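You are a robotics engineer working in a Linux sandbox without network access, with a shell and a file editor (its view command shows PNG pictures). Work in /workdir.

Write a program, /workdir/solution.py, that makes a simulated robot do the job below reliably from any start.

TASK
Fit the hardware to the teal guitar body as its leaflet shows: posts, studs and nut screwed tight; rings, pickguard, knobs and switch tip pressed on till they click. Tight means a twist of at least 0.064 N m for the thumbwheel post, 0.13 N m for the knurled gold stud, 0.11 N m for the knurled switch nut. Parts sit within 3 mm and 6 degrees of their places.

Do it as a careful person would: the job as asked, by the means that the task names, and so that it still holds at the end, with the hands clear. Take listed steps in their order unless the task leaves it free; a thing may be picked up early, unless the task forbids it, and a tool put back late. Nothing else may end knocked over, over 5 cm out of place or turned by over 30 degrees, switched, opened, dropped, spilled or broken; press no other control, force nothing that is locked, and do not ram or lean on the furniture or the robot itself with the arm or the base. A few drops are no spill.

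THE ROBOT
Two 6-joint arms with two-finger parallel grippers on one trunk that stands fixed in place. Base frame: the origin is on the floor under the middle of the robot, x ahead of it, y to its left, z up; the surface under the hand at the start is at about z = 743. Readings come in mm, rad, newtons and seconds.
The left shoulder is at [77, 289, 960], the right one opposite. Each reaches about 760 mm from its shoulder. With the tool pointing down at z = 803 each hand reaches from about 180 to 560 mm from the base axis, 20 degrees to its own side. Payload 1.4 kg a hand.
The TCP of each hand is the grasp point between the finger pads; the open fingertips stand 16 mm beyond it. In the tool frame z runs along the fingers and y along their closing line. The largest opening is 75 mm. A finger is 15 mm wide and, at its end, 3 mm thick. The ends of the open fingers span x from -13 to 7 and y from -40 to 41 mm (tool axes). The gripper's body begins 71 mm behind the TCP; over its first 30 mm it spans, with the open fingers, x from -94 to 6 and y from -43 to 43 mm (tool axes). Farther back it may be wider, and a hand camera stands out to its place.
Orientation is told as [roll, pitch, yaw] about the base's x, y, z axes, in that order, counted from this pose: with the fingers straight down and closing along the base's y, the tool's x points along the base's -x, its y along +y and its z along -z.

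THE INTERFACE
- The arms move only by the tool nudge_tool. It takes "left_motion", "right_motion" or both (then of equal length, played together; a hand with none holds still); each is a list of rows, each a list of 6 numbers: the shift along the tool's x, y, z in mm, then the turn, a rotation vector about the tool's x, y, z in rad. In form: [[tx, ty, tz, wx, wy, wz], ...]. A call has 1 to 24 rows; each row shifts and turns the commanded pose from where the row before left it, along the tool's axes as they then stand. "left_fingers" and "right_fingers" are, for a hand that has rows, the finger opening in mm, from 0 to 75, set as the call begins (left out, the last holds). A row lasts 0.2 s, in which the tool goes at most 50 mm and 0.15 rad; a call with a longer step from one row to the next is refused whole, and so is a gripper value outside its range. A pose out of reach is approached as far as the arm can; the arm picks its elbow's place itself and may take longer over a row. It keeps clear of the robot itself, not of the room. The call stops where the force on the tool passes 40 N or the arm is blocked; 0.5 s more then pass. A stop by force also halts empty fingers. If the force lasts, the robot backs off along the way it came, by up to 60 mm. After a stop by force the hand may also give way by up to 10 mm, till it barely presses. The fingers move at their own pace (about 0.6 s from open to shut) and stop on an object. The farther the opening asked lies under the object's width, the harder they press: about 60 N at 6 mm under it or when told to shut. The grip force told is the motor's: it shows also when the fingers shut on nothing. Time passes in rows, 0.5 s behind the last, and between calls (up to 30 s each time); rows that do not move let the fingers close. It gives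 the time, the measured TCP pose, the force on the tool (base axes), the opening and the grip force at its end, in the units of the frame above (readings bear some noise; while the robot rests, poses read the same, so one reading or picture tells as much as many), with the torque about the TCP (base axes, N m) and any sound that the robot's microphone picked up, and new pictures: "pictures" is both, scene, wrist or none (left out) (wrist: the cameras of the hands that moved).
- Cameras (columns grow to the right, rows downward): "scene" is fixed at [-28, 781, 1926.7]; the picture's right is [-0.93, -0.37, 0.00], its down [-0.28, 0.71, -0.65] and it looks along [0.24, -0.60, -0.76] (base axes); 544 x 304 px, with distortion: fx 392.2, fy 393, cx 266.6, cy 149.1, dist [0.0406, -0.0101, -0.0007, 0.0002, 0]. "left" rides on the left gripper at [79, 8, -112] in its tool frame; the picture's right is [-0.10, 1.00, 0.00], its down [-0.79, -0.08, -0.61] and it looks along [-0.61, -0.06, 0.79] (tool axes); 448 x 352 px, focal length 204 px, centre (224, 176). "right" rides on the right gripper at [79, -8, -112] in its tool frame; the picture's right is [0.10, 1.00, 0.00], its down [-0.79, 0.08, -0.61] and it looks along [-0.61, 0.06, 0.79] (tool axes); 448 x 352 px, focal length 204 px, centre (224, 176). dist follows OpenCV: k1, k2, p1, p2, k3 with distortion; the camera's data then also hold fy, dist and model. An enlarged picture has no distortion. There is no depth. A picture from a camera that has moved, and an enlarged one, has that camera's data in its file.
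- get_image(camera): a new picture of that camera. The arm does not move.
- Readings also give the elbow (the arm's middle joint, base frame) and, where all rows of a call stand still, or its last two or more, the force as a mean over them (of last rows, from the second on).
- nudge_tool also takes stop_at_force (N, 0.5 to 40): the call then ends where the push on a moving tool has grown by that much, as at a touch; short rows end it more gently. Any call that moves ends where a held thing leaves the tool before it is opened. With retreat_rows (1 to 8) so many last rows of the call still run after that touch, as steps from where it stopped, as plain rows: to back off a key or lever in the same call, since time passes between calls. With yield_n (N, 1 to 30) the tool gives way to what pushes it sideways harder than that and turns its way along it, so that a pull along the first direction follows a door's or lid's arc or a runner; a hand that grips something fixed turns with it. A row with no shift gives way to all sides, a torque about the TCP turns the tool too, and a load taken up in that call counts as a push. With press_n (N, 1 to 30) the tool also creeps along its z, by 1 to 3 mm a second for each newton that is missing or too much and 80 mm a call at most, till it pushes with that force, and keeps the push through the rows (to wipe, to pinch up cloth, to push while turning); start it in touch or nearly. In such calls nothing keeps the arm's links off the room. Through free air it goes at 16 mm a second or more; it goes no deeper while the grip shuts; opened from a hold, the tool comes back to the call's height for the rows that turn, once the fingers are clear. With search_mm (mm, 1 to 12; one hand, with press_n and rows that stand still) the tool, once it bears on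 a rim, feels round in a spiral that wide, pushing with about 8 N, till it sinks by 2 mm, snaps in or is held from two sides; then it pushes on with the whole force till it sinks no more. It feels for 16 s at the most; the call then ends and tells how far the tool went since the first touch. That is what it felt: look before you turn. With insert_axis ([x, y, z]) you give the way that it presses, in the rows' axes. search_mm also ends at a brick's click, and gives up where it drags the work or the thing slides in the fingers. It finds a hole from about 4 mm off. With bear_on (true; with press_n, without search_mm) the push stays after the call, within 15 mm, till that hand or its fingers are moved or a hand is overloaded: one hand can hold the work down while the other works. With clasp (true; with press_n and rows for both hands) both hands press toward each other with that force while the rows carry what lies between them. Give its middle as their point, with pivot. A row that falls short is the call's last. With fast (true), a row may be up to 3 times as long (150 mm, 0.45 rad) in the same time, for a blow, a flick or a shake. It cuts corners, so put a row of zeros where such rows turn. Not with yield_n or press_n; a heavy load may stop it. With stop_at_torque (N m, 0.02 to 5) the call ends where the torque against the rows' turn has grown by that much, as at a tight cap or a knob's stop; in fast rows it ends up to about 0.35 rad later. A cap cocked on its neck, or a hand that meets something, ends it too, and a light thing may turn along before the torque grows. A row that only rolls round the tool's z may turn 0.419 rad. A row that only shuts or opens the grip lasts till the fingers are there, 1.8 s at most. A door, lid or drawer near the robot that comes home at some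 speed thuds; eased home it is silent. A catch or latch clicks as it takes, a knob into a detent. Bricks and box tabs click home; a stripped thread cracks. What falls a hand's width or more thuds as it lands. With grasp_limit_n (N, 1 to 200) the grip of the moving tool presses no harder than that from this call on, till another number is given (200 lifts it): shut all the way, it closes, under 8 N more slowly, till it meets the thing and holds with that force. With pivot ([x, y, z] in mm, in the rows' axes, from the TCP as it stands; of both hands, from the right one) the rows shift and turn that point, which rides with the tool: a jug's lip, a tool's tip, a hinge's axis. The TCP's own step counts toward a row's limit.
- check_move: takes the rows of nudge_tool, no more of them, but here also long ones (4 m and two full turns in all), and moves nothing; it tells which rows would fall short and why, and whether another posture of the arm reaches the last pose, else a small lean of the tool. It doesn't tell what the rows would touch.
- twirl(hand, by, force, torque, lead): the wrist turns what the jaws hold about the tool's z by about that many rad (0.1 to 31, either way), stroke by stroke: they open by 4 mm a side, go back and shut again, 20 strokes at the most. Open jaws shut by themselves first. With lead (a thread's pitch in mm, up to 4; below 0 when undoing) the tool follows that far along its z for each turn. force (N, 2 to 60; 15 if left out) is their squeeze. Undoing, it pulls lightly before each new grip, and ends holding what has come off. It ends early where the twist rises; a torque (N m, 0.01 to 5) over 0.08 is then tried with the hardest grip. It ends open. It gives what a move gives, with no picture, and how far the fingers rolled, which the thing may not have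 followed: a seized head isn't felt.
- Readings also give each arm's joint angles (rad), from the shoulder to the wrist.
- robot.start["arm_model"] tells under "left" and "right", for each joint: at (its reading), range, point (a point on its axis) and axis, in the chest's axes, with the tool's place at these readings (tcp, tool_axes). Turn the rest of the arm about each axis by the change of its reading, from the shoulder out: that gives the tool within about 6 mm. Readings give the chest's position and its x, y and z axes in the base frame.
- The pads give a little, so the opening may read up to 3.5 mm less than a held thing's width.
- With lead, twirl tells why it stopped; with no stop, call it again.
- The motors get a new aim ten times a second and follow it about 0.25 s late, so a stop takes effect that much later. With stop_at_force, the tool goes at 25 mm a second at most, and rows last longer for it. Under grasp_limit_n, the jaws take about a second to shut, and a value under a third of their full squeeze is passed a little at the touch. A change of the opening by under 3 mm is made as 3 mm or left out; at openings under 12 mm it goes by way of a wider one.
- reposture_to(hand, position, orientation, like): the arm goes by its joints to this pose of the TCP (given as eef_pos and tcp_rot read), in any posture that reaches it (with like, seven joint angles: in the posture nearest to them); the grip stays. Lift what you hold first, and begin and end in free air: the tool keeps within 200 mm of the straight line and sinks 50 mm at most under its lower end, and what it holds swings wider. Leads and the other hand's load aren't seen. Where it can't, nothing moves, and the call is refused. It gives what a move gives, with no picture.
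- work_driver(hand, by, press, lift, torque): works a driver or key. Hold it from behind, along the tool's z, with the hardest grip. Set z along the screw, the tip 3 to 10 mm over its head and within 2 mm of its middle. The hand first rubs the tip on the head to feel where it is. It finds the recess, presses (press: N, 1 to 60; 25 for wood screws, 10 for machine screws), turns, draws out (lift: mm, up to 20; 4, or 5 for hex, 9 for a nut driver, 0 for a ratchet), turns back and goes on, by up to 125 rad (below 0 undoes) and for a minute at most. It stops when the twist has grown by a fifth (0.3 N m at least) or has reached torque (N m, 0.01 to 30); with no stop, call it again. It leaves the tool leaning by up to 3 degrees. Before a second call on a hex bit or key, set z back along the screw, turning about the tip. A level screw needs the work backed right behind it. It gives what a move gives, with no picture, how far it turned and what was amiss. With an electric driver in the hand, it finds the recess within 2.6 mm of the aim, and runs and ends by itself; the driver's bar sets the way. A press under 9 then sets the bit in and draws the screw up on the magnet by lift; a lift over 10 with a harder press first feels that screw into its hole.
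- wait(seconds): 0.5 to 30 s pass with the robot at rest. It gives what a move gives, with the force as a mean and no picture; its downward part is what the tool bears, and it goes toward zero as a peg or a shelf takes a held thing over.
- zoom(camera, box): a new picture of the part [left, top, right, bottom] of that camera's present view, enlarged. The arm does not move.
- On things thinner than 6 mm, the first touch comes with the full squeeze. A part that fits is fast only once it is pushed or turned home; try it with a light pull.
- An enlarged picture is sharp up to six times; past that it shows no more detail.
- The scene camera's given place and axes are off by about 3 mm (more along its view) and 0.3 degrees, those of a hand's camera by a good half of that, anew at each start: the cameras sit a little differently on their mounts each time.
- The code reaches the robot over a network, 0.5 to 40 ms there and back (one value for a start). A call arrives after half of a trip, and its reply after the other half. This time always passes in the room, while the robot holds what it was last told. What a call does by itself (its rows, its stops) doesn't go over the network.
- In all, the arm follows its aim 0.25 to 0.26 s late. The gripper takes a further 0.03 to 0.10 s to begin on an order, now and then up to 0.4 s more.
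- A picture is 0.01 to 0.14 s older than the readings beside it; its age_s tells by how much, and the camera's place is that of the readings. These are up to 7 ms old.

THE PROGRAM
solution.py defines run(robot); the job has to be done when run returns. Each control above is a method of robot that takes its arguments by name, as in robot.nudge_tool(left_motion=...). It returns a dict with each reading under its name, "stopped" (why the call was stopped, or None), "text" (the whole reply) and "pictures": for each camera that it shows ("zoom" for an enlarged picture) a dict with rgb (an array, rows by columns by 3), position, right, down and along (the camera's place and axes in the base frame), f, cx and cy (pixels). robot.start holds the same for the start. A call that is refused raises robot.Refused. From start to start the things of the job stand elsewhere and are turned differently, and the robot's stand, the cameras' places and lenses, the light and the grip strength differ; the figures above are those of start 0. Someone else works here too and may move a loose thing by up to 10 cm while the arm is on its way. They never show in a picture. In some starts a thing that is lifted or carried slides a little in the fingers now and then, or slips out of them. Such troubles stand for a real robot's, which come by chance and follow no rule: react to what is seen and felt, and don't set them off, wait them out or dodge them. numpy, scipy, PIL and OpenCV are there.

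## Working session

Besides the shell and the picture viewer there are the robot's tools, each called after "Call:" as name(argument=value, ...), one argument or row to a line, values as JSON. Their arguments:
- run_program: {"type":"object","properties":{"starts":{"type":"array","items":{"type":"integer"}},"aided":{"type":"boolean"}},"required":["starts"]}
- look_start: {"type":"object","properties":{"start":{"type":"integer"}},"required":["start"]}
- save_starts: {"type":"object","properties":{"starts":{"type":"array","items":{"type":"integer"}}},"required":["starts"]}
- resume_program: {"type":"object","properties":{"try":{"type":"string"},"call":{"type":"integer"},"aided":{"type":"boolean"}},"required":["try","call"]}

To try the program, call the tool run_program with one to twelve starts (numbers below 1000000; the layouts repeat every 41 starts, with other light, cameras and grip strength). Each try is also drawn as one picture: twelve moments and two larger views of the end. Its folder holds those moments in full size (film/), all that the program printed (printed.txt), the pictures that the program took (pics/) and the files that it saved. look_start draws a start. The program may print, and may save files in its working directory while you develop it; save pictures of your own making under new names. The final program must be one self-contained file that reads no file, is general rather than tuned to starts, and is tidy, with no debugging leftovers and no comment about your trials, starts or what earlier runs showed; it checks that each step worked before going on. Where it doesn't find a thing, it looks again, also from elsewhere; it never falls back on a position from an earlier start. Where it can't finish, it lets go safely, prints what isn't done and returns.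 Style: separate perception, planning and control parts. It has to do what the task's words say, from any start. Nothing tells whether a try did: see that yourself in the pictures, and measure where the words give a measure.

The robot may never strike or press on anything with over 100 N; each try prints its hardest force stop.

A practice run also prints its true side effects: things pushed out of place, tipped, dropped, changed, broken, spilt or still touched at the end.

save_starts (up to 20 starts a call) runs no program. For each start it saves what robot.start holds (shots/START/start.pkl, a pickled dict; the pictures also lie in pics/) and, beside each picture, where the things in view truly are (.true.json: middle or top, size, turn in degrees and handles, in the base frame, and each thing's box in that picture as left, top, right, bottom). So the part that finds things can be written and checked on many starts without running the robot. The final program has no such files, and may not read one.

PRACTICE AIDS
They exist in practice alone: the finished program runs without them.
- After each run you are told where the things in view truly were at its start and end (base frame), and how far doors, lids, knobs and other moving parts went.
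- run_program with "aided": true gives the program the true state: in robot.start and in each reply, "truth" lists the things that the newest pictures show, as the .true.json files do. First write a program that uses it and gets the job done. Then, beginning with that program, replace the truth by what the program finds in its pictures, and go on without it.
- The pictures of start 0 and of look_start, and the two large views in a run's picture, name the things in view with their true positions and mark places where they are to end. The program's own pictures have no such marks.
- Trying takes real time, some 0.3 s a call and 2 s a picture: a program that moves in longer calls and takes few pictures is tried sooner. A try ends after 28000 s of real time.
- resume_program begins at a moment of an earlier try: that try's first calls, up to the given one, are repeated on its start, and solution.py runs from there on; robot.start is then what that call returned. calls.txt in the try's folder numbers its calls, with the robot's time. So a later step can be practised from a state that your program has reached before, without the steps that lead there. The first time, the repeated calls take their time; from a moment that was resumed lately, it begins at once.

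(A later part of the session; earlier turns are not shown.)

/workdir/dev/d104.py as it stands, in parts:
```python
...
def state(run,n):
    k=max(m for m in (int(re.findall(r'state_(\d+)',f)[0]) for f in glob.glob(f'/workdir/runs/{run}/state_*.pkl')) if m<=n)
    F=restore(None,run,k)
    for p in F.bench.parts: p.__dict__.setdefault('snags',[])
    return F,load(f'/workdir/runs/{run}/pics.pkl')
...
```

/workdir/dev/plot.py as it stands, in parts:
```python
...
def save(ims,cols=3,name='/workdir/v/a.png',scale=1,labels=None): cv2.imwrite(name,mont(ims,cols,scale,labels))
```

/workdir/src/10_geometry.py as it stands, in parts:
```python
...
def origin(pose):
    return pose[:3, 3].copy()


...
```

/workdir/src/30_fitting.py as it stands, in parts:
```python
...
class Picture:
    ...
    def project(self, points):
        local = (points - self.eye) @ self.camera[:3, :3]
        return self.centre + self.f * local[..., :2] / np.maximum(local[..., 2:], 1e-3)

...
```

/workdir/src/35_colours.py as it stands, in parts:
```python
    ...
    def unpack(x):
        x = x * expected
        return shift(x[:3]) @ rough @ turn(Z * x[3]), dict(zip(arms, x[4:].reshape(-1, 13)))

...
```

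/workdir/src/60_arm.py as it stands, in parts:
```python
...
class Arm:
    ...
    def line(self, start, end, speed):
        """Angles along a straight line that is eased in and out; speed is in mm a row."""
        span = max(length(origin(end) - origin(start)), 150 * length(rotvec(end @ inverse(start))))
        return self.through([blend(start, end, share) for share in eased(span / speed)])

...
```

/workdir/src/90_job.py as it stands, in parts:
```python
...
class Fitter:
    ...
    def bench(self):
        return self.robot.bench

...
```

Call:
run_program(
  starts=[0,1,3,4,5,6,7,8,10,12,13,18],
  aided=true,
)

```text
start 0: the program ran to its end; ended at 411 s after 389 calls; force stops 0; side effects: none; picture: runs/036_start0/film.png
truly, at the start (base frame, mm): cream humbucker middle [299.0, -592.0, 751.0], turned -76.0 degrees; silver humbucker middle [444.0, -588.0, 751.0], turned 155.0 degrees; black humbucker middle [281.0, -484.0, 751.0], turned -100.0 degrees; saddle bridge middle [366.0, 337.0, 746.0], turned -144.0 degrees; gold tailpiece middle [571.0, 178.0, 747.0], turned -109.0 degrees; round switch plate middle [594.0, -413.0, 741.0], turned -40.0 degrees; thumbwheel post middle [544.0, 254.0, 755.0], turned -11.0 degrees; thumbwheel post middle [475.0, 246.0, 755.0], turned 151.0 degrees; knurled gold stud middle [371.0, 113.0, 753.0], turned 65.0 degrees; knurled gold stud middle [533.0, 299.0, 753.0], turned 123.0 degrees; pickup ring middle [433.0, -416.0, 744.0], turned -90.0 degrees; pickup ring middle [431.0, -487.0, 744.0], turned -97.0 degrees; pickup ring middle [734.0, -398.0, 744.0], turned 101.0 degrees; cream pickguard middle [536.0, -465.0, 755.0], turned -90.0 degrees; amber volume knob middle [590.0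, 254.0, 748.0], turned 162.0 degrees; amber volume knob middle [267.0, 167.0, 748.0], turned -136.0 degrees
truly, at the end (base frame, mm): cream humbucker middle [419.0, -232.0, 784.0], turned -90.0 degrees; silver humbucker middle [419.0, -176.0, 784.0], turned -90.0 degrees; black humbucker middle [420.0, -120.0, 784.0], turned -90.0 degrees; saddle bridge middle [366.0, 337.0, 746.0], turned -144.0 degrees; gold tailpiece middle [571.0, 178.0, 747.0], turned -109.0 degrees; round switch plate middle [594.0, -413.0, 741.0], turned -40.0 degrees; thumbwheel post middle [544.0, 254.0, 755.0], turned -11.0 degrees; thumbwheel post middle [475.0, 246.0, 755.0], turned 151.0 degrees; knurled gold stud middle [371.0, 113.0, 753.0], turned 65.0 degrees; knurled gold stud middle [533.0, 299.0, 753.0], turned 123.0 degrees; pickup ring middle [433.0, -416.0, 744.0], turned -90.0 degrees; pickup ring middle [446.0, -481.0, 744.0], turned -94.0 degrees; pickup ring middle [734.0, -398.0, 744.0], turned 101.0 degrees; cream pickguard middle [536.0, -465.0, 755.0], turned -90.0 degrees; amber volume knob middle [590.0, 254.0, 748.0], turned 162.0 degrees; amber volume knob middle [267.0, 167.0, 748.0], turned -136.0 degrees
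Trying again: test drop.
Trying again: the right arm: stopped in row 14 (right hand): the held thing left the tool; the commanded pose is now the measured one.
Trying again: test drop.
Trying again: test drop.

start 1: the program ran to its end; ended at 405 s after 359 calls; force stops 0; side effects: none; picture: runs/036_start1/film.png
truly, at the start (base frame, mm): cream humbucker middle [285.0, -396.0, 751.0], turned -24.0 degrees; silver humbucker middle [222.0, -523.0, 751.0], turned -93.0 degrees; saddle bridge middle [438.0, 449.0, 746.0], turned -37.0 degrees; gold tailpiece middle [509.0, 235.0, 747.0], turned -4.0 degrees; round switch plate middle [331.0, -552.0, 741.0], turned 112.0 degrees; thumbwheel post middle [645.0, 172.0, 755.0], turned 111.0 degrees; thumbwheel post middle [574.0, 321.0, 755.0], turned -165.0 degrees; knurled gold stud middle [556.0, 190.0, 753.0], turned 143.0 degrees; knurled gold stud middle [200.0, 314.0, 753.0], turned -143.0 degrees; pickup ring middle [383.0, -382.0, 744.0], turned -89.0 degrees; pickup ring middle [336.0, -484.0, 744.0], turned -80.0 degrees; pickup ring middle [619.0, -440.0, 744.0], turned -59.0 degrees; cream pickguard middle [483.0, -435.0, 755.0], turned -92.0 degrees; amber volume knob middle [493.0, 350.0, 748.0], turned -143.0 degrees; amber volume knob middle [229.0, 249.0, 748.0], turned 37.0 degrees; black tone knob middle [237.0, 366.0, 748.0], turned 84.0 degrees
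truly, at the end (base frame, mm): cream humbucker middle [370.0, -182.0, 784.0], turned -90.0 degrees; silver humbucker middle [369.0, -126.0, 790.0], turned 90.0 degrees; black humbucker middle [370.0, -70.0, 784.0], turned 90.0 degrees; saddle bridge middle [438.0, 449.0, 746.0], turned -37.0 degrees; gold tailpiece middle [509.0, 235.0, 747.0], turned -4.0 degrees; round switch plate middle [331.0, -552.0, 741.0], turned 112.0 degrees; thumbwheel post middle [645.0, 172.0, 755.0], turned 111.0 degrees; thumbwheel post middle [574.0, 321.0, 755.0], turned -165.0 degrees; knurled gold stud middle [556.0, 190.0, 753.0], turned 143.0 degrees; knurled gold stud middle [200.0, 314.0, 753.0], turned -143.0 degrees; pickup ring middle [383.0, -382.0, 744.0], turned -89.0 degrees; pickup ring middle [393.0, -499.0, 744.0], turned -74.0 degrees; pickup ring middle [619.0, -440.0, 744.0], turned -59.0 degrees; cream pickguard middle [483.0, -435.0, 755.0], turned -92.0 degrees; amber volume knob middle [493.0, 350.0, 748.0], turned -143.0 degrees; amber volume knob middle [229.0, 249.0, 748.0], turned 37.0 degrees
Trying again: test drop.
Trying again: test drop.
Trying again: the right arm: stopped in row 5 (right hand): the held thing left the tool; the commanded pose is now the measured one.
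Trying again: test drop.

start 3: the program ran to its end; ended at 470 s after 456 calls; force stops 0; side effects: none; picture: runs/036_start3/film.png
truly, at the start (base frame, mm): cream humbucker middle [367.0, -425.0, 751.0], turned -159.0 degrees; silver humbucker middle [328.0, -274.0, 751.0], turned -164.0 degrees; black humbucker middle [352.0, -349.0, 751.0], turned -86.0 degrees; saddle bridge middle [390.0, 349.0, 746.0], turned 168.0 degrees; gold tailpiece middle [621.0, 333.0, 747.0], turned 13.0 degrees; round switch plate middle [514.0, -428.0, 741.0], turned 80.0 degrees; thumbwheel post middle [433.0, 309.0, 755.0], turned 36.0 degrees; thumbwheel post middle [437.0, 369.0, 748.0], turned -149.0 degrees; knurled gold stud middle [743.0, 290.0, 753.0], turned 179.0 degrees; knurled gold stud middle [520.0, 325.0, 753.0], turned -50.0 degrees; pickup ring middle [697.0, -297.0, 744.0], turned 161.0 degrees; pickup ring middle [471.0, -305.0, 744.0], turned 143.0 degrees; pickup ring middle [530.0, -451.0, 746.0], turned -171.0 degrees; cream pickguard middle [580.0, -311.0, 755.0], turned -92.0 degrees; amber volume knob middle [330.0, 303.0, 748.0], turned 110.0 degrees; amber volume knob middle [709.0, 340.0, 748.0], turned -143.0 degrees
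truly, at the end (base frame, mm): cream humbucker middle [469.0, -82.0, 784.0], turned -90.0 degrees; silver humbucker middle [470.0, -26.0, 784.0], turned 90.0 degrees; black humbucker middle [470.0, 30.0, 784.0], turned -90.0 degrees; saddle bridge middle [390.0, 349.0, 746.0], turned 168.0 degrees; gold tailpiece middle [621.0, 333.0, 747.0], turned 13.0 degrees; round switch plate middle [514.0, -429.0, 741.0], turned 80.0 degrees; thumbwheel post middle [433.0, 309.0, 755.0], turned 36.0 degrees; thumbwheel post middle [437.0, 369.0, 748.0], turned -149.0 degrees; knurled gold stud middle [743.0, 290.0, 753.0], turned 179.0 degrees; knurled gold stud middle [520.0, 325.0, 753.0], turned -50.0 degrees; pickup ring middle [470.0, -26.0, 789.0], turned 90.0 degrees; pickup ring middle [470.0, 30.0, 789.0], turned 90.0 degrees; pickup ring middle [470.0, -82.0, 789.0], turned -90.0 degrees; cream pickguard middle [580.0, -311.0, 755.0], turned -92.0 degrees; amber volume knob middle [330.0, 303.0, 748.0], turned 110.0 degrees; amber volume knob middle [709.0, 340.0, 748.0], turned -143.0 degrees

start 4: the program ran to its end; ended at 374 s after 375 calls; force stops 0; side effects: none; picture: runs/036_start4/film.png
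truly, at the start (base frame, mm): cream humbucker middle [276.0, -596.0, 751.0], turned -176.0 degrees; silver humbucker middle [275.0, -392.0, 751.0], turned 87.0 degrees; black humbucker middle [299.0, -502.0, 751.0], turned -56.0 degrees; saddle bridge middle [320.0, 284.0, 746.0], turned 73.0 degrees; gold tailpiece middle [558.0, 189.0, 747.0], turned 101.0 degrees; round switch plate middle [646.0, -556.0, 741.0], turned 149.0 degrees; thumbwheel post middle [478.0, 159.0, 755.0], turned 27.0 degrees; knurled gold stud middle [392.0, 362.0, 753.0], turned 88.0 degrees; knurled gold stud middle [334.0, 201.0, 753.0], turned 66.0 degrees; pickup ring middle [428.0, -428.0, 744.0], turned -97.0 degrees; pickup ring middle [433.0, -511.0, 744.0], turned -85.0 degrees; pickup ring middle [394.0, -587.0, 744.0], turned 101.0 degrees; cream pickguard middle [545.0, -467.0, 755.0], turned -90.0 degrees; amber volume knob middle [759.0, 118.0, 748.0], turned -143.0 degrees; amber volume knob middle [524.0, 301.0, 748.0], turned -159.0 degrees; black tone knob middle [321.0, 346.0, 748.0], turned 8.0 degrees
truly, at the end (base frame, mm): cream humbucker middle [276.0, -596.0, 751.0], turned -176.0 degrees; silver humbucker middle [420.0, -176.0, 784.0], turned 90.0 degrees; black humbucker middle [419.0, -120.0, 784.0], turned -90.0 degrees; saddle bridge middle [320.0, 284.0, 746.0], turned 73.0 degrees; gold tailpiece middle [558.0, 189.0, 747.0], turned 101.0 degrees; round switch plate middle [646.0, -556.0, 741.0], turned 149.0 degrees; thumbwheel post middle [604.0, 105.0, 755.0], turned 96.0 degrees; thumbwheel post middle [478.0, 159.0, 755.0], turned 27.0 degrees; knurled gold stud middle [392.0, 362.0, 753.0], turned 88.0 degrees; knurled gold stud middle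 [334.0, 201.0, 753.0], turned 66.0 degrees; pickup ring middle [420.0, -120.0, 789.0], turned -90.0 degrees; pickup ring middle [420.0, -176.0, 789.0], turned -90.0 degrees; pickup ring middle [394.0, -587.0, 744.0], turned 101.0 degrees; cream pickguard middle [545.0, -467.0, 755.0], turned -90.0 degrees; amber volume knob middle [759.0, 118.0, 748.0], turned -143.0 degrees; amber volume knob middle [524.0, 301.0, 748.0], turned -159.0 degrees
Trying again: test drop.
Trying again: test drop.

start 5: the program ran to its end; ended at 591 s after 498 calls; force stops 0; side effects: none; picture: runs/036_start5/film.png
truly, at the start (base frame, mm): cream humbucker middle [264.0, -410.0, 751.0], turned -88.0 degrees; silver humbucker middle [229.0, -262.0, 751.0], turned -99.0 degrees; black humbucker middle [232.0, -336.0, 751.0], turned -101.0 degrees; saddle bridge middle [534.0, 341.0, 746.0], turned 4.0 degrees; gold tailpiece middle [661.0, 331.0, 747.0], turned 17.0 degrees; round switch plate middle [623.0, -274.0, 741.0], turned -34.0 degrees; thumbwheel post middle [468.0, 333.0, 755.0], turned -131.0 degrees; thumbwheel post middle [265.0, 500.0, 755.0], turned 126.0 degrees; knurled gold stud middle [423.0, 355.0, 753.0], turned 34.0 degrees; knurled gold stud middle [301.0, 445.0, 753.0], turned -105.0 degrees; pickup ring middle [335.0, -260.0, 744.0], turned -91.0 degrees; pickup ring middle [361.0, -350.0, 744.0], turned -179.0 degrees; pickup ring middle [395.0, -461.0, 744.0], turned -77.0 degrees; cream pickguard middle [486.0, -315.0, 755.0], turned -90.0 degrees; amber volume knob middle [211.0, 309.0, 748.0], turned 98.0 degrees; amber volume knob middle [213.0, 454.0, 748.0], turned -161.0 degrees
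truly, at the end (base frame, mm): cream humbucker middle [264.0, -410.0, 751.0], turned -88.0 degrees; silver humbucker middle [229.0, -262.0, 751.0], turned -99.0 degrees; black humbucker middle [232.0, -336.0, 751.0], turned -101.0 degrees; saddle bridge middle [534.0, 341.0, 746.0], turned 4.0 degrees; gold tailpiece middle [661.0, 331.0, 747.0], turned 17.0 degrees; round switch plate middle [623.0, -274.0, 741.0], turned -34.0 degrees; thumbwheel post middle [468.0, 333.0, 755.0], turned -131.0 degrees; thumbwheel post middle [265.0, 500.0, 755.0], turned 126.0 degrees; knurled gold stud middle [423.0, 355.0, 753.0], turned 34.0 degrees; knurled gold stud middle [301.0, 445.0, 753.0], turned -105.0 degrees; pickup ring middle [335.0, -260.0, 744.0], turned -91.0 degrees; pickup ring middle [361.0, -350.0, 744.0], turned -179.0 degrees; pickup ring middle [395.0, -461.0, 744.0], turned -77.0 degrees; cream pickguard middle [298.0, -56.0, 793.0], turned -90.0 degrees; amber volume knob middle [211.0, 309.0, 748.0], turned 98.0 degrees; amber volume knob middle [213.0, 454.0, 748.0], turned -161.0 degrees
Trying again: test drop.
Trying again: test drop.
Trying again: test drop.
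Trying again: the amber knob is not where it was.
Trying again: the amber knob is not where it was.
Trying again: the left arm: left hand out of reach, approached as far as the arm can.
Trying again: the amber knob is not where it was.
Trying again: the amber knob is not where it was.
Trying again: the amber knob is not where it was.
Trying again: the amber knob is not where it was.
Trying again: the amber knob is not where it was.
Trying again: the left arm: left hand out of reach, approached as far as the arm can.
Trying again: the amber knob is not where it was.

start 6: the program ran to its end; ended at 468 s after 413 calls; force stops 0; side effects: none; picture: runs/036_start6/film.png
truly, at the start (base frame, mm): cream humbucker middle [236.0, -646.0, 751.0], turned -81.0 degrees; silver humbucker middle [215.0, -501.0, 751.0], turned 50.0 degrees; black humbucker middle [323.0, -544.0, 751.0], turned -96.0 degrees; saddle bridge middle [443.0, 276.0, 746.0], turned 59.0 degrees; gold tailpiece middle [487.0, 103.0, 747.0], turned -35.0 degrees; round switch plate middle [529.0, -529.0, 745.0], turned 24.0 degrees; thumbwheel post middle [303.0, 62.0, 755.0], turned -166.0 degrees; thumbwheel post middle [216.0, 177.0, 755.0], turned -3.0 degrees; knurled gold stud middle [316.0, 245.0, 753.0], turned -26.0 degrees; knurled gold stud middle [353.0, 154.0, 753.0], turned 15.0 degrees; pickup ring middle [368.0, -472.0, 744.0], turned -96.0 degrees; pickup ring middle [592.0, -543.0, 744.0], turned 172.0 degrees; pickup ring middle [344.0, -632.0, 744.0], turned -98.0 degrees; cream pickguard middle [486.0, -515.0, 755.0], turned -90.0 degrees; amber volume knob middle [345.0, 53.0, 748.0], turned -5.0 degrees; amber volume knob middle [265.0, 138.0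, 748.0], turned 80.0 degrees
truly, at the end (base frame, mm): cream humbucker middle [236.0, -646.0, 751.0], turned -81.0 degrees; silver humbucker middle [215.0, -501.0, 751.0], turned 50.0 degrees; black humbucker middle [323.0, -544.0, 751.0], turned -96.0 degrees; gold tailpiece middle [487.0, 103.0, 747.0], turned -35.0 degrees; round switch plate middle [529.0, -529.0, 745.0], turned 24.0 degrees; thumbwheel post middle [303.0, 62.0, 755.0], turned -166.0 degrees; knurled gold stud middle [353.0, 154.0, 753.0], turned 15.0 degrees; pickup ring middle [368.0, -472.0, 744.0], turned -96.0 degrees; pickup ring middle [592.0, -543.0, 744.0], turned 172.0 degrees; pickup ring middle [344.0, -632.0, 744.0], turned -98.0 degrees; cream pickguard middle [298.0, -256.0, 793.0], turned -90.0 degrees; amber volume knob middle [272.0, -152.0, 796.0], turned -137.0 degrees; amber volume knob middle [244.0, -106.0, 796.0], turned -51.0 degrees; black tone knob middle [648.0, 156.0, 748.0], turned -135.0 degrees; black tone knob middle [290.0, -100.0, 796.0], turned 42.0 degrees; knurled switch nut middle [218.0, 227.0, 743.0], turned 72.0 degrees
Trying again: test drop.
Trying again: test drop.
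Trying again: test drop.
Trying again: test drop.

start 7: the program ran to its end; ended at 651 s after 592 calls; force stops 0; side effects: none; picture: runs/036_start7/film.png
truly, at the start (base frame, mm): cream humbucker middle [368.0, -648.0, 751.0], turned 54.0 degrees; silver humbucker middle [376.0, -468.0, 751.0], turned 115.0 degrees; black humbucker middle [369.0, -568.0, 751.0], turned -103.0 degrees; saddle bridge middle [427.0, 317.0, 746.0], turned 32.0 degrees; gold tailpiece middle [557.0, 256.0, 747.0], turned -172.0 degrees; round switch plate middle [549.0, -509.0, 746.0], turned 15.0 degrees; thumbwheel post middle [634.0, 127.0, 755.0], turned 164.0 degrees; thumbwheel post middle [387.0, 60.0, 755.0], turned -113.0 degrees; knurled gold stud middle [422.0, 203.0, 753.0], turned 24.0 degrees; knurled gold stud middle [557.0, 68.0, 753.0], turned 87.0 degrees; pickup ring middle [475.0, -472.0, 744.0], turned -90.0 degrees; pickup ring middle [490.0, -557.0, 744.0], turned 88.0 degrees; pickup ring middle [474.0, -629.0, 744.0], turned -98.0 degrees; cream pickguard middle [586.0, -514.0, 755.0], turned -90.0 degrees; amber volume knob middle [413.0, 158.0, 748.0], turned 172.0 degrees; amber volume knob middle [624.0, 59.0, 748.0], turned 38.0 degrees
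truly, at the end (base frame, mm): cream humbucker middle [368.0, -648.0, 751.0], turned 54.0 degrees; silver humbucker middle [376.0, -468.0, 751.0], turned 115.0 degrees; black humbucker middle [469.0, -174.0, 784.0], turned -90.0 degrees; saddle bridge middle [427.0, 317.0, 746.0], turned 32.0 degrees; gold tailpiece middle [469.0, -79.0, 792.0], turned -90.0 degrees; round switch plate middle [549.0, -509.0, 746.0], turned 15.0 degrees; thumbwheel post middle [634.0, 127.0, 755.0], turned 164.0 degrees; thumbwheel post middle [387.0, 60.0, 755.0], turned -113.0 degrees; knurled gold stud middle [422.0, 203.0, 753.0], turned 24.0 degrees; knurled gold stud middle [550.0, 109.0, 753.0], turned -67.0 degrees; pickup ring middle [470.0, -174.0, 789.0], turned -90.0 degrees; pickup ring middle [490.0, -557.0, 744.0], turned 88.0 degrees; pickup ring middle [474.0, -629.0, 744.0], turned -98.0 degrees; cream pickguard middle [398.0, -260.0, 793.0], turned -90.0 degrees; amber volume knob middle [413.0, 158.0, 748.0], turned 172.0 degrees; amber volume knob middle [624.0, 59.0, 748.0], turned 38.0 degrees
Trying again: the tailpiece is not where it was.
Trying again: test drop.
Trying again: the fingers do not get round the tailpiece.
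Trying again: test drop.
Trying again: test drop.
Trying again: test drop.
Trying again: the fingers missed the pickguard.

start 8: the program ran to its end; ended at 704 s after 593 calls; force stops 0; side effects: none; picture: runs/036_start8/film.png
truly, at the start (base frame, mm): cream humbucker middle [625.0, -502.0, 751.0], turned -162.0 degrees; silver humbucker middle [347.0, -414.0, 751.0], turned 101.0 degrees; black humbucker middle [307.0, -496.0, 751.0], turned 129.0 degrees; saddle bridge middle [389.0, 187.0, 746.0], turned 176.0 degrees; gold tailpiece middle [736.0, 88.0, 747.0], turned 47.0 degrees; round switch plate middle [578.0, -417.0, 745.0], turned -156.0 degrees; thumbwheel post middle [497.0, 118.0, 755.0], turned -161.0 degrees; knurled gold stud middle [260.0, 201.0, 753.0], turned -153.0 degrees; knurled gold stud middle [387.0, 357.0, 753.0], turned -126.0 degrees; pickup ring middle [448.0, -408.0, 744.0], turned 97.0 degrees; pickup ring middle [447.0, -509.0, 744.0], turned 28.0 degrees; pickup ring middle [334.0, -591.0, 744.0], turned -105.0 degrees; cream pickguard middle [536.0, -465.0, 755.0], turned -90.0 degrees; amber volume knob middle [335.0, 139.0, 748.0], turned -106.0 degrees; amber volume knob middle [326.0, 283.0, 748.0], turned -59.0 degrees; black tone knob middle [604.0, 175.0, 748.0], turned -163.0 degrees
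truly, at the end (base frame, mm): cream humbucker middle [625.0, -502.0, 751.0], turned -162.0 degrees; silver humbucker middle [347.0, -414.0, 751.0], turned 101.0 degrees; black humbucker middle [307.0, -496.0, 751.0], turned 129.0 degrees; saddle bridge middle [389.0, 187.0, 746.0], turned 176.0 degrees; gold tailpiece middle [736.0, 88.0, 747.0], turned 47.0 degrees; round switch plate middle [504.0, -292.0, 786.0], turned -152.0 degrees; thumbwheel post middle [497.0, 118.0, 755.0], turned -161.0 degrees; thumbwheel post middle [642.0, 75.0, 755.0], turned 172.0 degrees; knurled gold stud middle [260.0, 201.0, 753.0], turned -153.0 degrees; knurled gold stud middle [387.0, 357.0, 753.0], turned -126.0 degrees; pickup ring middle [448.0, -408.0, 744.0], turned 97.0 degrees; pickup ring middle [447.0, -509.0, 744.0], turned 28.0 degrees; pickup ring middle [334.0, -591.0, 744.0], turned -105.0 degrees; cream pickguard middle [536.0, -465.0, 755.0], turned -90.0 degrees; amber volume knob middle [335.0, 139.0, 748.0], turned -106.0 degrees; amber volume knob middle [326.0, 283.0, 748.0], turned -59.0 degrees
Trying again: test drop.
Trying again: test drop.
Trying again: test drop.

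start 10: the program ran to its end; ended at 694 s after 534 calls; force stops 0; side effects: none; picture: runs/036_start10/film.png
truly, at the start (base frame, mm): cream humbucker middle [239.0, -530.0, 751.0], turned 32.0 degrees; silver humbucker middle [231.0, -369.0, 751.0], turned -102.0 degrees; black humbucker middle [261.0, -433.0, 751.0], turned 94.0 degrees; saddle bridge middle [312.0, 171.0, 746.0], turned 101.0 degrees; gold tailpiece middle [524.0, 216.0, 747.0], turned -6.0 degrees; round switch plate middle [307.0, -515.0, 741.0], turned 175.0 degrees; thumbwheel post middle [584.0, 283.0, 755.0], turned 44.0 degrees; knurled gold stud middle [476.0, 167.0, 753.0], turned 29.0 degrees; knurled gold stud middle [460.0, 218.0, 753.0], turned -27.0 degrees; pickup ring middle [364.0, -380.0, 744.0], turned -88.0 degrees; pickup ring middle [391.0, -447.0, 744.0], turned -90.0 degrees; pickup ring middle [648.0, -383.0, 744.0], turned 168.0 degrees; cream pickguard middle [494.0, -411.0, 755.0], turned -95.0 degrees; amber volume knob middle [623.0, 181.0, 748.0], turned 137.0 degrees; amber volume knob middle [473.0, 329.0, 748.0], turned -137.0 degrees; black tone knob middle [421.0, 420.0, 748.0], turned 74.0 degrees
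truly, at the end (base frame, mm): cream humbucker middle [239.0, -530.0, 751.0], turned 32.0 degrees; silver humbucker middle [231.0, -369.0, 751.0], turned -102.0 degrees; black humbucker middle [261.0, -433.0, 751.0], turned 94.0 degrees; saddle bridge middle [312.0, 171.0, 746.0], turned 101.0 degrees; gold tailpiece middle [524.0, 216.0, 747.0], turned -6.0 degrees; round switch plate middle [454.0, -242.0, 786.0], turned -101.0 degrees; thumbwheel post middle [572.0, 218.0, 755.0], turned 121.0 degrees; thumbwheel post middle [584.0, 283.0, 755.0], turned 44.0 degrees; knurled gold stud middle [476.0, 167.0, 753.0], turned 29.0 degrees; knurled gold stud middle [460.0, 218.0, 753.0], turned -27.0 degrees; pickup ring middle [364.0, -380.0, 744.0], turned -88.0 degrees; pickup ring middle [391.0, -447.0, 744.0], turned -90.0 degrees; pickup ring middle [648.0, -383.0, 744.0], turned 168.0 degrees; cream pickguard middle [494.0, -411.0, 755.0], turned -95.0 degrees; amber volume knob middle [623.0, 181.0, 748.0], turned 137.0 degrees; amber volume knob middle [473.0, 329.0, 748.0], turned -137.0 degrees
Trying again: test drop.
Trying again: test drop.
Trying again: test drop.

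start 12: the program ran to its end; ended at 1418 s after 1200 calls; force stops 0; side effects: none; picture: runs/036_start12/film.png
truly, at the start (base frame, mm): cream humbucker middle [285.0, -481.0, 751.0], turned 161.0 degrees; silver humbucker middle [286.0, -317.0, 751.0], turned -61.0 degrees; black humbucker middle [317.0, -405.0, 751.0], turned -95.0 degrees; saddle bridge middle [542.0, 286.0, 746.0], turned 171.0 degrees; gold tailpiece middle [665.0, 275.0, 747.0], turned 36.0 degrees; round switch plate middle [440.0, -450.0, 748.0], turned 68.0 degrees; thumbwheel post middle [361.0, 299.0, 755.0], turned -134.0 degrees; thumbwheel post middle [510.0, 204.0, 755.0], turned -23.0 degrees; knurled gold stud middle [487.0, 412.0, 753.0], turned 13.0 degrees; knurled gold stud middle [421.0, 392.0, 753.0], turned -165.0 degrees; pickup ring middle [405.0, -325.0, 744.0], turned -93.0 degrees; pickup ring middle [425.0, -396.0, 744.0], turned -90.0 degrees; pickup ring middle [418.0, -497.0, 744.0], turned 168.0 degrees; cream pickguard middle [545.0, -359.0, 755.0], turned -90.0 degrees; amber volume knob middle [647.0, 381.0, 748.0], turned 153.0 degrees; amber volume knob middle [354.0, 382.0, 748.0], turned 13.0 degrees
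truly, at the end (base frame, mm): cream humbucker middle [285.0, -481.0, 751.0], turned 161.0 degrees; silver humbucker middle [286.0, -317.0, 751.0], turned -61.0 degrees; black humbucker middle [317.0, -405.0, 751.0], turned -95.0 degrees; saddle bridge middle [542.0, 286.0, 746.0], turned 171.0 degrees; gold tailpiece middle [420.0, 74.0, 792.0], turned 90.0 degrees; round switch plate middle [440.0, -450.0, 748.0], turned 68.0 degrees; thumbwheel post middle [361.0, 299.0, 755.0], turned -134.0 degrees; thumbwheel post middle [510.0, 204.0, 755.0], turned -23.0 degrees; knurled gold stud middle [480.0, 316.0, 749.0], turned 92.0 degrees; knurled gold stud middle [379.0, 74.0, 795.0], turned -147.0 degrees; pickup ring middle [405.0, -325.0, 744.0], turned -93.0 degrees; pickup ring middle [425.0, -396.0, 744.0], turned -90.0 degrees; pickup ring middle [418.0, -497.0, 744.0], turned 168.0 degrees; cream pickguard middle [545.0, -359.0, 755.0], turned -90.0 degrees; amber volume knob middle [647.0, 381.0, 748.0], turned 153.0 degrees; amber volume knob middle [354.0, 382.0, 748.0], turned 13.0 degrees
Trying again: test drop.
Trying again: test drop.
Trying again: test drop.
Trying again: the gold stud does not get to its place.
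Trying again: the gold stud does not get to its place.
Trying again: the gold stud does not get to its place.

start 13: the program did not end by itself; ended at 360 s after 323 calls; force stops 0; side effects: none; picture: runs/036_start13/film.png
truly, at the start (base frame, mm): cream humbucker middle [684.0, -343.0, 751.0], turned -154.0 degrees; silver humbucker middle [272.0, -403.0, 751.0], turned -123.0 degrees; black humbucker middle [230.0, -523.0, 751.0], turned 151.0 degrees; saddle bridge middle [478.0, 215.0, 746.0], turned -37.0 degrees; gold tailpiece middle [585.0, 198.0, 747.0], turned 95.0 degrees; round switch plate middle [540.0, -382.0, 741.0], turned -53.0 degrees; thumbwheel post middle [381.0, 392.0, 755.0], turned 88.0 degrees; thumbwheel post middle [558.0, 304.0, 755.0], turned -63.0 degrees; knurled gold stud middle [484.0, 366.0, 753.0], turned 39.0 degrees; pickup ring middle [381.0, -372.0, 744.0], turned -102.0 degrees; pickup ring middle [375.0, -446.0, 744.0], turned -90.0 degrees; pickup ring middle [415.0, -537.0, 744.0], turned 38.0 degrees; cream pickguard middle [485.0, -415.0, 755.0], turned -91.0 degrees; amber volume knob middle [490.0, 302.0, 748.0], turned -67.0 degrees; amber volume knob middle [259.0, 395.0, 748.0], turned 119.0 degrees; black tone knob middle [564.0, 245.0, 748.0], turned -18.0 degrees
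truly, at the end (base frame, mm): cream humbucker middle [684.0, -343.0, 751.0], turned -154.0 degrees; silver humbucker middle [272.0, -403.0, 751.0], turned -123.0 degrees; black humbucker middle [230.0, -523.0, 751.0], turned 151.0 degrees; saddle bridge middle [478.0, 215.0, 746.0], turned -37.0 degrees; gold tailpiece middle [369.0, 24.0, 792.0], turned -90.0 degrees; round switch plate middle [540.0, -382.0, 741.0], turned -53.0 degrees; thumbwheel post middle [381.0, 392.0, 755.0], turned 88.0 degrees; thumbwheel post middle [558.0, 304.0, 755.0], turned -63.0 degrees; knurled gold stud middle [411.0, 24.0, 792.0], turned 26.0 degrees; knurled gold stud middle [329.0, 24.0, 795.0], turned -170.0 degrees; pickup ring middle [381.0, -372.0, 744.0], turned -102.0 degrees; pickup ring middle [375.0, -446.0, 744.0], turned -90.0 degrees; pickup ring middle [415.0, -537.0, 744.0], turned 38.0 degrees; cream pickguard middle [485.0, -415.0, 755.0], turned -91.0 degrees; amber volume knob middle [490.0, 302.0, 748.0], turned -67.0 degrees; amber volume knob middle [259.0, 395.0, 748.0], turned 119.0 degrees

start 18: the program ran to its end; ended at 871 s after 642 calls; force stops 0; side effects: none; picture: runs/036_start18/film.png
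truly, at the start (base frame, mm): cream humbucker middle [318.0, -496.0, 751.0], turned -96.0 degrees; silver humbucker middle [332.0, -412.0, 751.0], turned -97.0 degrees; black humbucker middle [450.0, -423.0, 751.0], turned -108.0 degrees; saddle bridge middle [542.0, 202.0, 746.0], turned -46.0 degrees; gold tailpiece middle [426.0, 369.0, 747.0], turned 58.0 degrees; round switch plate middle [610.0, -410.0, 741.0], turned 14.0 degrees; thumbwheel post middle [374.0, 184.0, 755.0], turned 36.0 degrees; thumbwheel post middle [531.0, 290.0, 755.0], turned 69.0 degrees; knurled gold stud middle [587.0, 123.0, 753.0], turned 145.0 degrees; knurled gold stud middle [676.0, 117.0, 753.0], turned 47.0 degrees; pickup ring middle [741.0, -440.0, 744.0], turned 88.0 degrees; pickup ring middle [430.0, -495.0, 744.0], turned -84.0 degrees; pickup ring middle [435.0, -593.0, 744.0], turned 144.0 degrees; cream pickguard middle [536.0, -465.0, 755.0], turned -90.0 degrees; amber volume knob middle [312.0, 251.0, 748.0], turned -171.0 degrees; amber volume knob middle [638.0, 287.0, 748.0], turned -156.0 degrees
truly, at the end (base frame, mm): cream humbucker middle [318.0, -496.0, 751.0], turned -96.0 degrees; silver humbucker middle [332.0, -412.0, 751.0], turned -97.0 degrees; black humbucker middle [450.0, -423.0, 751.0], turned -108.0 degrees; saddle bridge middle [420.0, -74.0, 800.0], turned -90.0 degrees; gold tailpiece middle [426.0, 369.0, 747.0], turned 58.0 degrees; round switch plate middle [610.0, -410.0, 741.0], turned 14.0 degrees; thumbwheel post middle [457.0, -74.0, 791.0], turned -59.0 degrees; thumbwheel post middle [383.0, -74.0, 791.0], turned -142.0 degrees; knurled gold stud middle [587.0, 123.0, 753.0], turned 145.0 degrees; knurled gold stud middle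 [676.0, 117.0, 753.0], turned 47.0 degrees; pickup ring middle [741.0, -440.0, 744.0], turned 88.0 degrees; pickup ring middle [430.0, -495.0, 744.0], turned -84.0 degrees; pickup ring middle [435.0, -593.0, 744.0], turned 144.0 degrees; cream pickguard middle [536.0, -465.0, 755.0], turned -90.0 degrees; amber volume knob middle [312.0, 251.0, 748.0], turned -171.0 degrees; amber volume knob middle [638.0, 287.0, 748.0], turned -156.0 degrees
Trying again: the thumbwheel post is not where it was.
Trying again: test drop.
Trying again: test drop.
Trying again: test drop.
```

```bash
cd /workdir; cat dev/m.sh dev/pick.py; tail -n 12 runs/036_start13/notes.txt | cut -c1-220; tail -n 3 runs/036_start13/calls.txt | cut -c1-400; tail -c 600 runs/036_start13/printed.txt; ls runs/036_start13
```

```text
#!/bin/bash
# m.sh run include-regex [from] [to] [width]
cat /workdir/runs/$1/notes.txt | awk -v a=${3:-0} -v b=${4:-99999} '{n=substr($1,2)+0; if(substr($1,1,1)=="[")m=n; if(m>=a&&m<=b)print}' | grep -E "$2" | sed -E 's/ +/ /g; s/\[ /[/g; s/([0-9]\.[0-9])[0-9]/\1/g; s/\.0\b//g' | cut -c1-${5:-150}
"""pick.py W run:n[:R] ... : nearest kept picture at or before call n; R = half-size mm (0 = whole)"""
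from spy import *; from plot import *
W=int(sys.argv[1]);ims=[];lab=[];C={}
for a in sys.argv[2:]:
    run,n,*R=a.split(':');run=run if '_' in run else os.environ['RUN']+'_start'+run
    D=C.setdefault(run,None) or load(f'/workdir/runs/{run}/pics.pkl');C[run]=D
    d=[d for d in D if d['n']<=int(n) and (R==['0'] or 'kind' in d)][-1];p=unpack(d['pic']);it=[]
    if 'kind' in d:
        sh=KINDS[d['kind']].shape;r=float(R[0]) if R else sh.radius*1.1+9;it=[(sh,d['pose'])]
        if r: p=p.toward(apply(d['pose'],sh.middle),r,2*r/W)
    elif d['tag']=='body': it=[(BODY,d['pose'])]
    ims.append(draw(p,[] if os.environ.get('RAW') else it,k=W/p.size[0]));lab.append('%s:%d'%(run.split('start')[1],d['n']))
save(ims,max(1,min(len(ims),1500//W)),labels=lab)
[313 342s]    >> nudge_tool {'stopped': 'stopped in row 5 (left hand): the torque grew by the amount asked; the commanded pose is now the measured one', 'stopped in row 5 (left hand)': 'the torque grew by the amount aske
[313 342s]   stopped -1.13 1.43 -2.71
[313 342s]  stroke 14.94 1.43 -2.71 35.2 [0.04 0.23 0.08] [ 0.5  1.1 -1.4] 17.1
[314 345s]    settle 0 [-0.13  2.92 -1.12  0.04  0.06  0.37] 1.97
[315 346s]    settle 1 [-1.19  1.   -1.16  0.08 -0.02  0.37] 1.32
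[316 346s]    settle 2 [-0.6   0.52 -1.09 -0.03 -0.19  0.18] 0.99
[317 347s]  closed 17.4 16.7 20.7 [-0.2   0.29  0.1 ]
[319 354s]  stroke 19.08 1.43 -2.71 35.2 [ 0.03  0.04 -0.01] [ 3.9 -1.4 -0.6] 17.4
[322 358s]   body sup 0.91 moved [ 0.25 -0.    0.17] [-0.01 -0.11  0.04]
[322 358s]   seated 0.9 [-0.46  0.18  2.82 -0.13 -0.42 -0.  ]
[322 358s]   part sup 0.9 hue 0.98 merit 0.9 moved [ 0.04  0.03 -1.37] lean 0.01 z 778.07
[322 358s]  at [-0.56  0.19  2.82 -0.08  0.08 75.39] F [ 2.8 -1.5 -0.7] open 35.4
321 358.3 s zoom
322 358.3 s zoom
323 359.7 s nudge_tool
calls.pkl
calls.txt
film
film.png
notes.txt
pics
pics.pkl
printed.txt
solution.py
state_128.pkl
state_196.pkl
```

```bash
cd /workdir && grep -n -A400 '===== 15' runs/036_start5/notes.txt | grep -v settle | cut -c1-230 | head -50
```

```text
276:[380 411s] ===== 15 amber knob
277-[380 411s] plan amber knob n 1 total 1.05 pick 0.58 put 0.47 left w 25 tilt -0.16 -0.16 side 0.0 0.01 lean 0.01 0.01 from [194.59 313.9  741.32] to 0 [258.83  50.43 787.73] mins [0.38  inf]
278-[383 417s]   attitude [(0.0, 0.0, -999), (0.0, 0.0, -999), (1.6, 0.0, -999), (3.1, 0.0, -999)]
279-[383 417s]   part sup 0.0 hue 0.6 merit 0.0 moved [ 0.19 -0.03 -0.59] lean 0.0 z 740.73
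280-[383 417s] TROUBLE the amber knob is not where it was [('fit_part', 112), ('set_in', 87), ('fetch', 168), ('approach', 193), ('approach', 49), ('sight_part', 29), ('adopt', 18)]
281-[388 426s] body again 0.91 [ 3.06  1.93  2.44  0.4  -0.54  0.04]
282-[391 431s]   attitude [(0.0, 0.91, 77), (0.0, 0.91, 76), (1.6, 0.37, -16), (3.1, 0.93, 35)]
283-[391 431s]   part sup 0.91 hue 0.99 merit 0.91 moved [-3.31 -1.67  0.62] lean 0.01 z 741.94
284-[391 431s] plan amber knob n 1 total 1.37 pick 0.9 put 0.47 left w 25 tilt -0.16 -0.16 side -0.0 0.0 lean 0.0 0.0 from [191.34 312.22 741.94] to 0 [260.74  47.34 789.22] mins [0.49  inf]
285-[393 433s] REFUSED reposture_to it found no way there; nothing moved
286-[394 433s]   attitude [(0.0, 0.0, -999), (0.0, 0.0, -999), (1.6, 0.0, -999), (3.1, 0.0, -999)]
287-[394 433s]   part sup 0.0 hue 0.6 merit 0.0 moved [ 0.39 -0.06 -1.21] lean 0.0 z 740.73
288-[394 433s] TROUBLE the amber knob is not where it was [('fit_part', 112), ('set_in', 87), ('fetch', 168), ('approach', 193), ('approach', 49), ('sight_part', 29), ('adopt', 18)]
289-[396 435s]    >> nudge_tool {'left hand out of reach, approached as far as the arm can': "row 3 (row 3: the arm would meet the robot's body; short by 4.0 mm and 0.0 rad)"}
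290-[397 435s] REFUSED reposture_to it found no way there; nothing moved
291-[398 435s] REFUSED reposture_to it found no way there; nothing moved
292-[401 441s] body again 0.9 [ 0.46  0.94  0.68  0.16 -0.41  0.01]
293-[404 446s]   attitude [(0.0, 0.94, 77), (0.0, 0.94, 77), (1.6, 0.32, -16), (3.1, 1.0, 39)]
294-[404 446s]   part sup 0.94 hue 1.0 merit 0.94 moved [-0.02  0.01  0.08] lean 0.01 z 742.02
295-[404 446s] plan amber knob n 1 total 1.37 pick 0.9 put 0.47 left w 25 tilt -0.16 -0.16 side -0.0 0.0 lean 0.0 0.0 from [191.32 312.23 742.02] to 0 [261.68  46.88 789.9 ] mins [0.49  inf]
296-[405 448s]    >> nudge_tool {'left hand out of reach, approached as far as the arm can': "row 4 (row 4: the arm would meet the robot's body; short by 4.0 mm and 0.0 rad)"}
297-[406 449s] TROUBLE the left arm: left hand out of reach, approached as far as the arm can [('fit_part', 112), ('set_in', 87), ('fetch', 168), ('approach', 193), ('approach', 45), ('travel', 16), ('move', 30), ('follow', 183), 
298-[408 451s]    >> nudge_tool {'left hand out of reach, approached as far as the arm can': "row 3 (row 3: the arm would meet the robot's body; short by 9.0 mm and 0.0 rad)"}
299-[409 451s] REFUSED reposture_to it found no way there; nothing moved
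300-[410 451s] REFUSED reposture_to it found no way there; nothing moved
301-[413 456s] body again 0.9 [-0.13 -0.31 -0.46  0.13 -0.37  0.01]
302-[416 462s]   attitude [(0.0, 0.94, 78), (0.0, 0.94, 77), (1.7, 0.28, -16), (3.1, 1.0, 39)]
303-[416 462s]   part sup 0.94 hue 1.0 merit 0.94 moved [-0.21 -0.13  0.01] lean 0.01 z 742.03
304-[416 462s] plan amber knob n 1 total 0.73 pick 0.26 put 0.47 left w 25 tilt -0.16 -0.16 side 0.01 0.0 lean 0.01 0.0 from [196.11 456.49 741.53] to 0 [261.35  46.98 789.44] mins [0.24  inf]
305-[419 465s]   attitude [(0.0, 0.0, -999), (0.0, 0.0, -999), (1.6, 0.0, -999), (3.1, 0.0, -999)]
306-[419 465s]   part sup 0.0 hue 0.6 merit 0.0 moved [ 0.26 -0.02 -0.8 ] lean 0.0 z 740.73
307-[419 465s] TROUBLE the amber knob is not where it was [('fit_part', 112), ('set_in', 87), ('fetch', 168), ('approach', 193), ('approach', 49), ('sight_part', 29), ('adopt', 18)]
308-[424 474s] body again 0.91 [-0.51 -0.03 -0.08  0.14 -0.29  0.03]
309-[427 481s]   attitude [(0.0, 0.96, 89), (0.0, 0.96, 89), (1.7, 0.34, -16), (3.1, 0.96, 45)]
310-[427 481s]   part sup 0.96 hue 0.99 merit 0.96 moved [-3.26  0.44  0.06] lean 0.01 z 741.58
311-[427 481s] plan amber knob n 1 total 0.89 pick 0.42 put 0.47 left w 25 tilt -0.16 -0.16 side 0.0 0.0 lean 0.0 0.0 from [192.88 456.84 741.58] to 0 [261.28  47.45 789.36] mins [0.25  inf]
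312-[430 485s]   attitude [(0.0, 0.0, -999), (0.0, 0.0, -999), (1.6, 0.0, -999), (3.1, 0.0, -999)]
313-[430 485s]   part sup 0.0 hue 0.6 merit 0.0 moved [ 0.29 -0.02 -0.85] lean 0.0 z 740.73
314-[430 485s] TROUBLE the amber knob is not where it was [('fit_part', 112), ('set_in', 87), ('fetch', 168), ('approach', 193), ('approach', 49), ('sight_part', 29), ('adopt', 18)]
315-[435 494s] body again 0.91 [-0.42 -0.18 -0.2   0.1  -0.27  0.04]
316-[438 500s]   attitude [(0.0, 0.96, 89), (0.0, 0.96, 88), (1.7, 0.35, -14), (3.1, 0.97, 45)]
317-[438 500s]   part sup 0.96 hue 1.0 merit 0.96 moved [-0.31  0.21  0.04] lean 0.01 z 741.62
318-[438 500s] plan amber knob n 1 total 0.91 pick 0.44 put 0.47 left w 25 tilt -0.16 -0.16 side 0.0 0.0 lean 0.0 0.0 from [192.57 457.05 741.62] to 0 [261.04  47.8  789.16] mins [0.26  inf]
319-[441 504s]   attitude [(0.0, 0.0, -999), (0.0, 0.0, -999), (1.6, 0.0, -999), (3.1, 0.0, -999)]
320-[441 504s]   part sup 0.0 hue 0.6 merit 0.0 moved [ 0.3  -0.03 -0.89] lean 0.0 z 740.73
321-[441 504s] TROUBLE the amber knob is not where it was [('fit_part', 112), ('set_in', 87), ('fetch', 168), ('approach', 193), ('approach', 49), ('sight_part', 29), ('adopt', 18)]
322-[446 514s] body again 0.91 [ 0.37  0.11  0.18  0.11 -0.29 -0.05]
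323-[449 520s]   attitude [(0.0, 0.95, 88), (0.0, 0.94, 86), (1.7, 0.34, -16), (3.1, 0.94, 43)]
324-[449 520s]   part sup 0.94 hue 1.0 merit 0.94 moved [ 0.42  0.16 -0.01] lean 0.01 z 741.61
325-[449 520s] plan amber knob n 1 total 7.39 pick 6.92 put 0.47 left w 25 tilt -0.16 -0.16 side 0.0 0.0 lean 0.0 0.0 from [191.11 312.1  742.03] to 0 [261.22  47.52 789.33] mins [4.93  inf]
```

```bash
cd /workdir/dev && cat > d115.py <<'EOF'
from d104 import *; from plot import *
F,P=state('036_start5',383);ims=[]
for n in (383,419):
    d=[d for d in P if d['n']<=n and d['tag']=='part'][-1];p=unpack(d['pic']);print(p.eye,origin(d['tool']),origin(d['guess']),F.robot.left.errors*1e3,six(F.bench.body))
    im=p.rgb[...,::-1].copy();a=p.project(np.array([[166,p.eye[1]+y,860] for y in(-20,20)]));cv2.line(im,*[tuple(map(int,x)) for x in a],(0,0,255));ims.append(im)
ims.append(cv2.resize(cv2.imread('/workdir/runs/036_start5/film/'+sorted(os.listdir('/workdir/runs/036_start5/film'))[-3]),None,fx=.7,fy=.7))
save(ims,3)
EOF
python d115.py 2>&1 | head -c 1500; cd ..; ls -la --time-style=full-iso runs/036_start13 | head -20; grep -c crept runs/036_start*/notes.txt | tr '\n' ' '; dmesg 2>/dev/null | tail -3; free -m; grep -h "real" runs/036_start*/notes.txt | cut -c1-200
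```

```text
[134.   323.89 933.99] [195.56 314.17 809.35] [194.59 313.9  741.32] [12.19  8.    2.02 60.57 16.11 34.46 -2.32 -1.69  1.86  0.67 -0.47  0.06 -0.75] [358.   -21.94 783.81  -0.09   0.47 -89.07]
[135.52 460.63 934.  ] [198.29 455.49 809.69] [196.11 456.49 741.53] [12.19  8.    2.02 60.57 16.11 34.46 -2.32 -1.69  1.86  0.67 -0.47  0.06 -0.75] [358.   -21.94 783.81  -0.09   0.47 -89.07]
total 19524
drwxr-xr-x   4 agent agent    4096 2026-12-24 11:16:10.334344652 +0000 .
drwxr-xr-x 106 agent agent    4096 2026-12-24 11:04:03.882377277 +0000 ..
-rw-r--r--   1 agent agent  949650 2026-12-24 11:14:06.743576277 +0000 calls.pkl
-rw-r--r--   1 agent agent    6396 1970-01-01 00:00:00.000000000 +0000 calls.txt
drwxr-xr-x   2 agent agent    4096 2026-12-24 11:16:07.646344773 +0000 film
-rw-r--r--   1 agent agent 1403968 1970-01-01 00:00:00.000000000 +0000 film.png
-rw-r--r--   1 agent agent   19332 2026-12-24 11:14:06.110350231 +0000 notes.txt
drwxr-xr-x   2 agent agent   12288 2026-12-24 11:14:05.943319134 +0000 pics
-rw-r--r--   1 agent agent 7936538 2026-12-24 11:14:06.106350231 +0000 pics.pkl
-rw-r--r--   1 agent agent       0 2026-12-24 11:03:26.682542919 +0000 printed.txt
-rw-r--r--   1 agent agent     745 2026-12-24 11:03:26.309084258 +0000 solution.py
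-rw-r--r--   1 agent agent 4812743 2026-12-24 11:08:48.293397608 +0000 state_128.pkl
-rw-r--r--   1 agent agent 4824534 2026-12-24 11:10:24.569703591 +0000 state_196.pkl
runs/036_start0/notes.txt:0 runs/036_start1/notes.txt:0 runs/036_start10/notes.txt:3 runs/036_start12/notes.txt:1 runs/036_start13/notes.txt:0 runs/036_start18/notes.txt:1 runs/036_start3/notes.txt:0 runs/036_start4/notes.txt:2 runs/036_start5/notes.txt:0 runs/036_start6/notes.txt:0 runs/036_start7/notes.txt:0 runs/036_start8/notes.txt:3                total        used        free      shared  buff/cache   available
Mem:            3984         451        2846          13         962        3533
Swap:              0           0           0
[389 411s] real 824 cpu 105 {'zoom': (165, 222), 'reposture_to': (50, 28), 'nudge_tool': (161, 189), 'get_image': (13, 8)}
[359 404s] real 809 cpu 118 {'zoom': (157, 103), 'reposture_to': (50, 45), 'nudge_tool': (138, 174), 'get_image': (14, 10)}
[534 694s] real 1055 cpu 112 {'zoom': (227, 185), 'reposture_to': (63, 35), 'nudge_tool': (228, 394), 'get_image': (13, 7), 'wait': (3, 3)}
[1201 1418s] real 1770 cpu 431 {'zoom': (617, 323), 'reposture_to': (169, 90), 'nudge_tool': (348, 574), 'get_image': (65, 82), 'wait': (1, 0)}
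[642 871s] real 1365 cpu 270 {'zoom': (283, 208), 'reposture_to': (77, 44), 'nudge_tool': (258, 441), 'get_image': (23, 12), 'wait': (1, 1)}
[456 470s] real 888 cpu 105 {'zoom': (212, 121), 'reposture_to': (42, 26), 'nudge_tool': (194, 278), 'get_image': (8, 5)}
[375 374s] real 738 cpu 71 {'zoom': (173, 200), 'reposture_to': (44, 19), 'nudge_tool': (146, 224), 'get_image': (10, 8), 'wait': (2, 2)}
[498 592s] real 887 cpu 89 {'zoom': (191, 97), 'reposture_to': (78, 43), 'nudge_tool': (195, 331), 'get_image': (23, 13)}
[413 468s] real 822 cpu 79 {'zoom': (181, 100), 'reposture_to': (59, 33), 'nudge_tool': (160, 370), 'get_image': (13, 8)}
[592 651s] real 965 cpu 112 {'zoom': (222, 150), 'reposture_to': (75, 36), 'nudge_tool': (278, 326), 'get_image': (17, 9)}
[593 704s] real 1078 cpu 105 {'zoom': (251, 259), 'reposture_to': (58, 28), 'nudge_tool': (270, 426), 'get_image': (11, 6), 'wait': (3, 3)}
```

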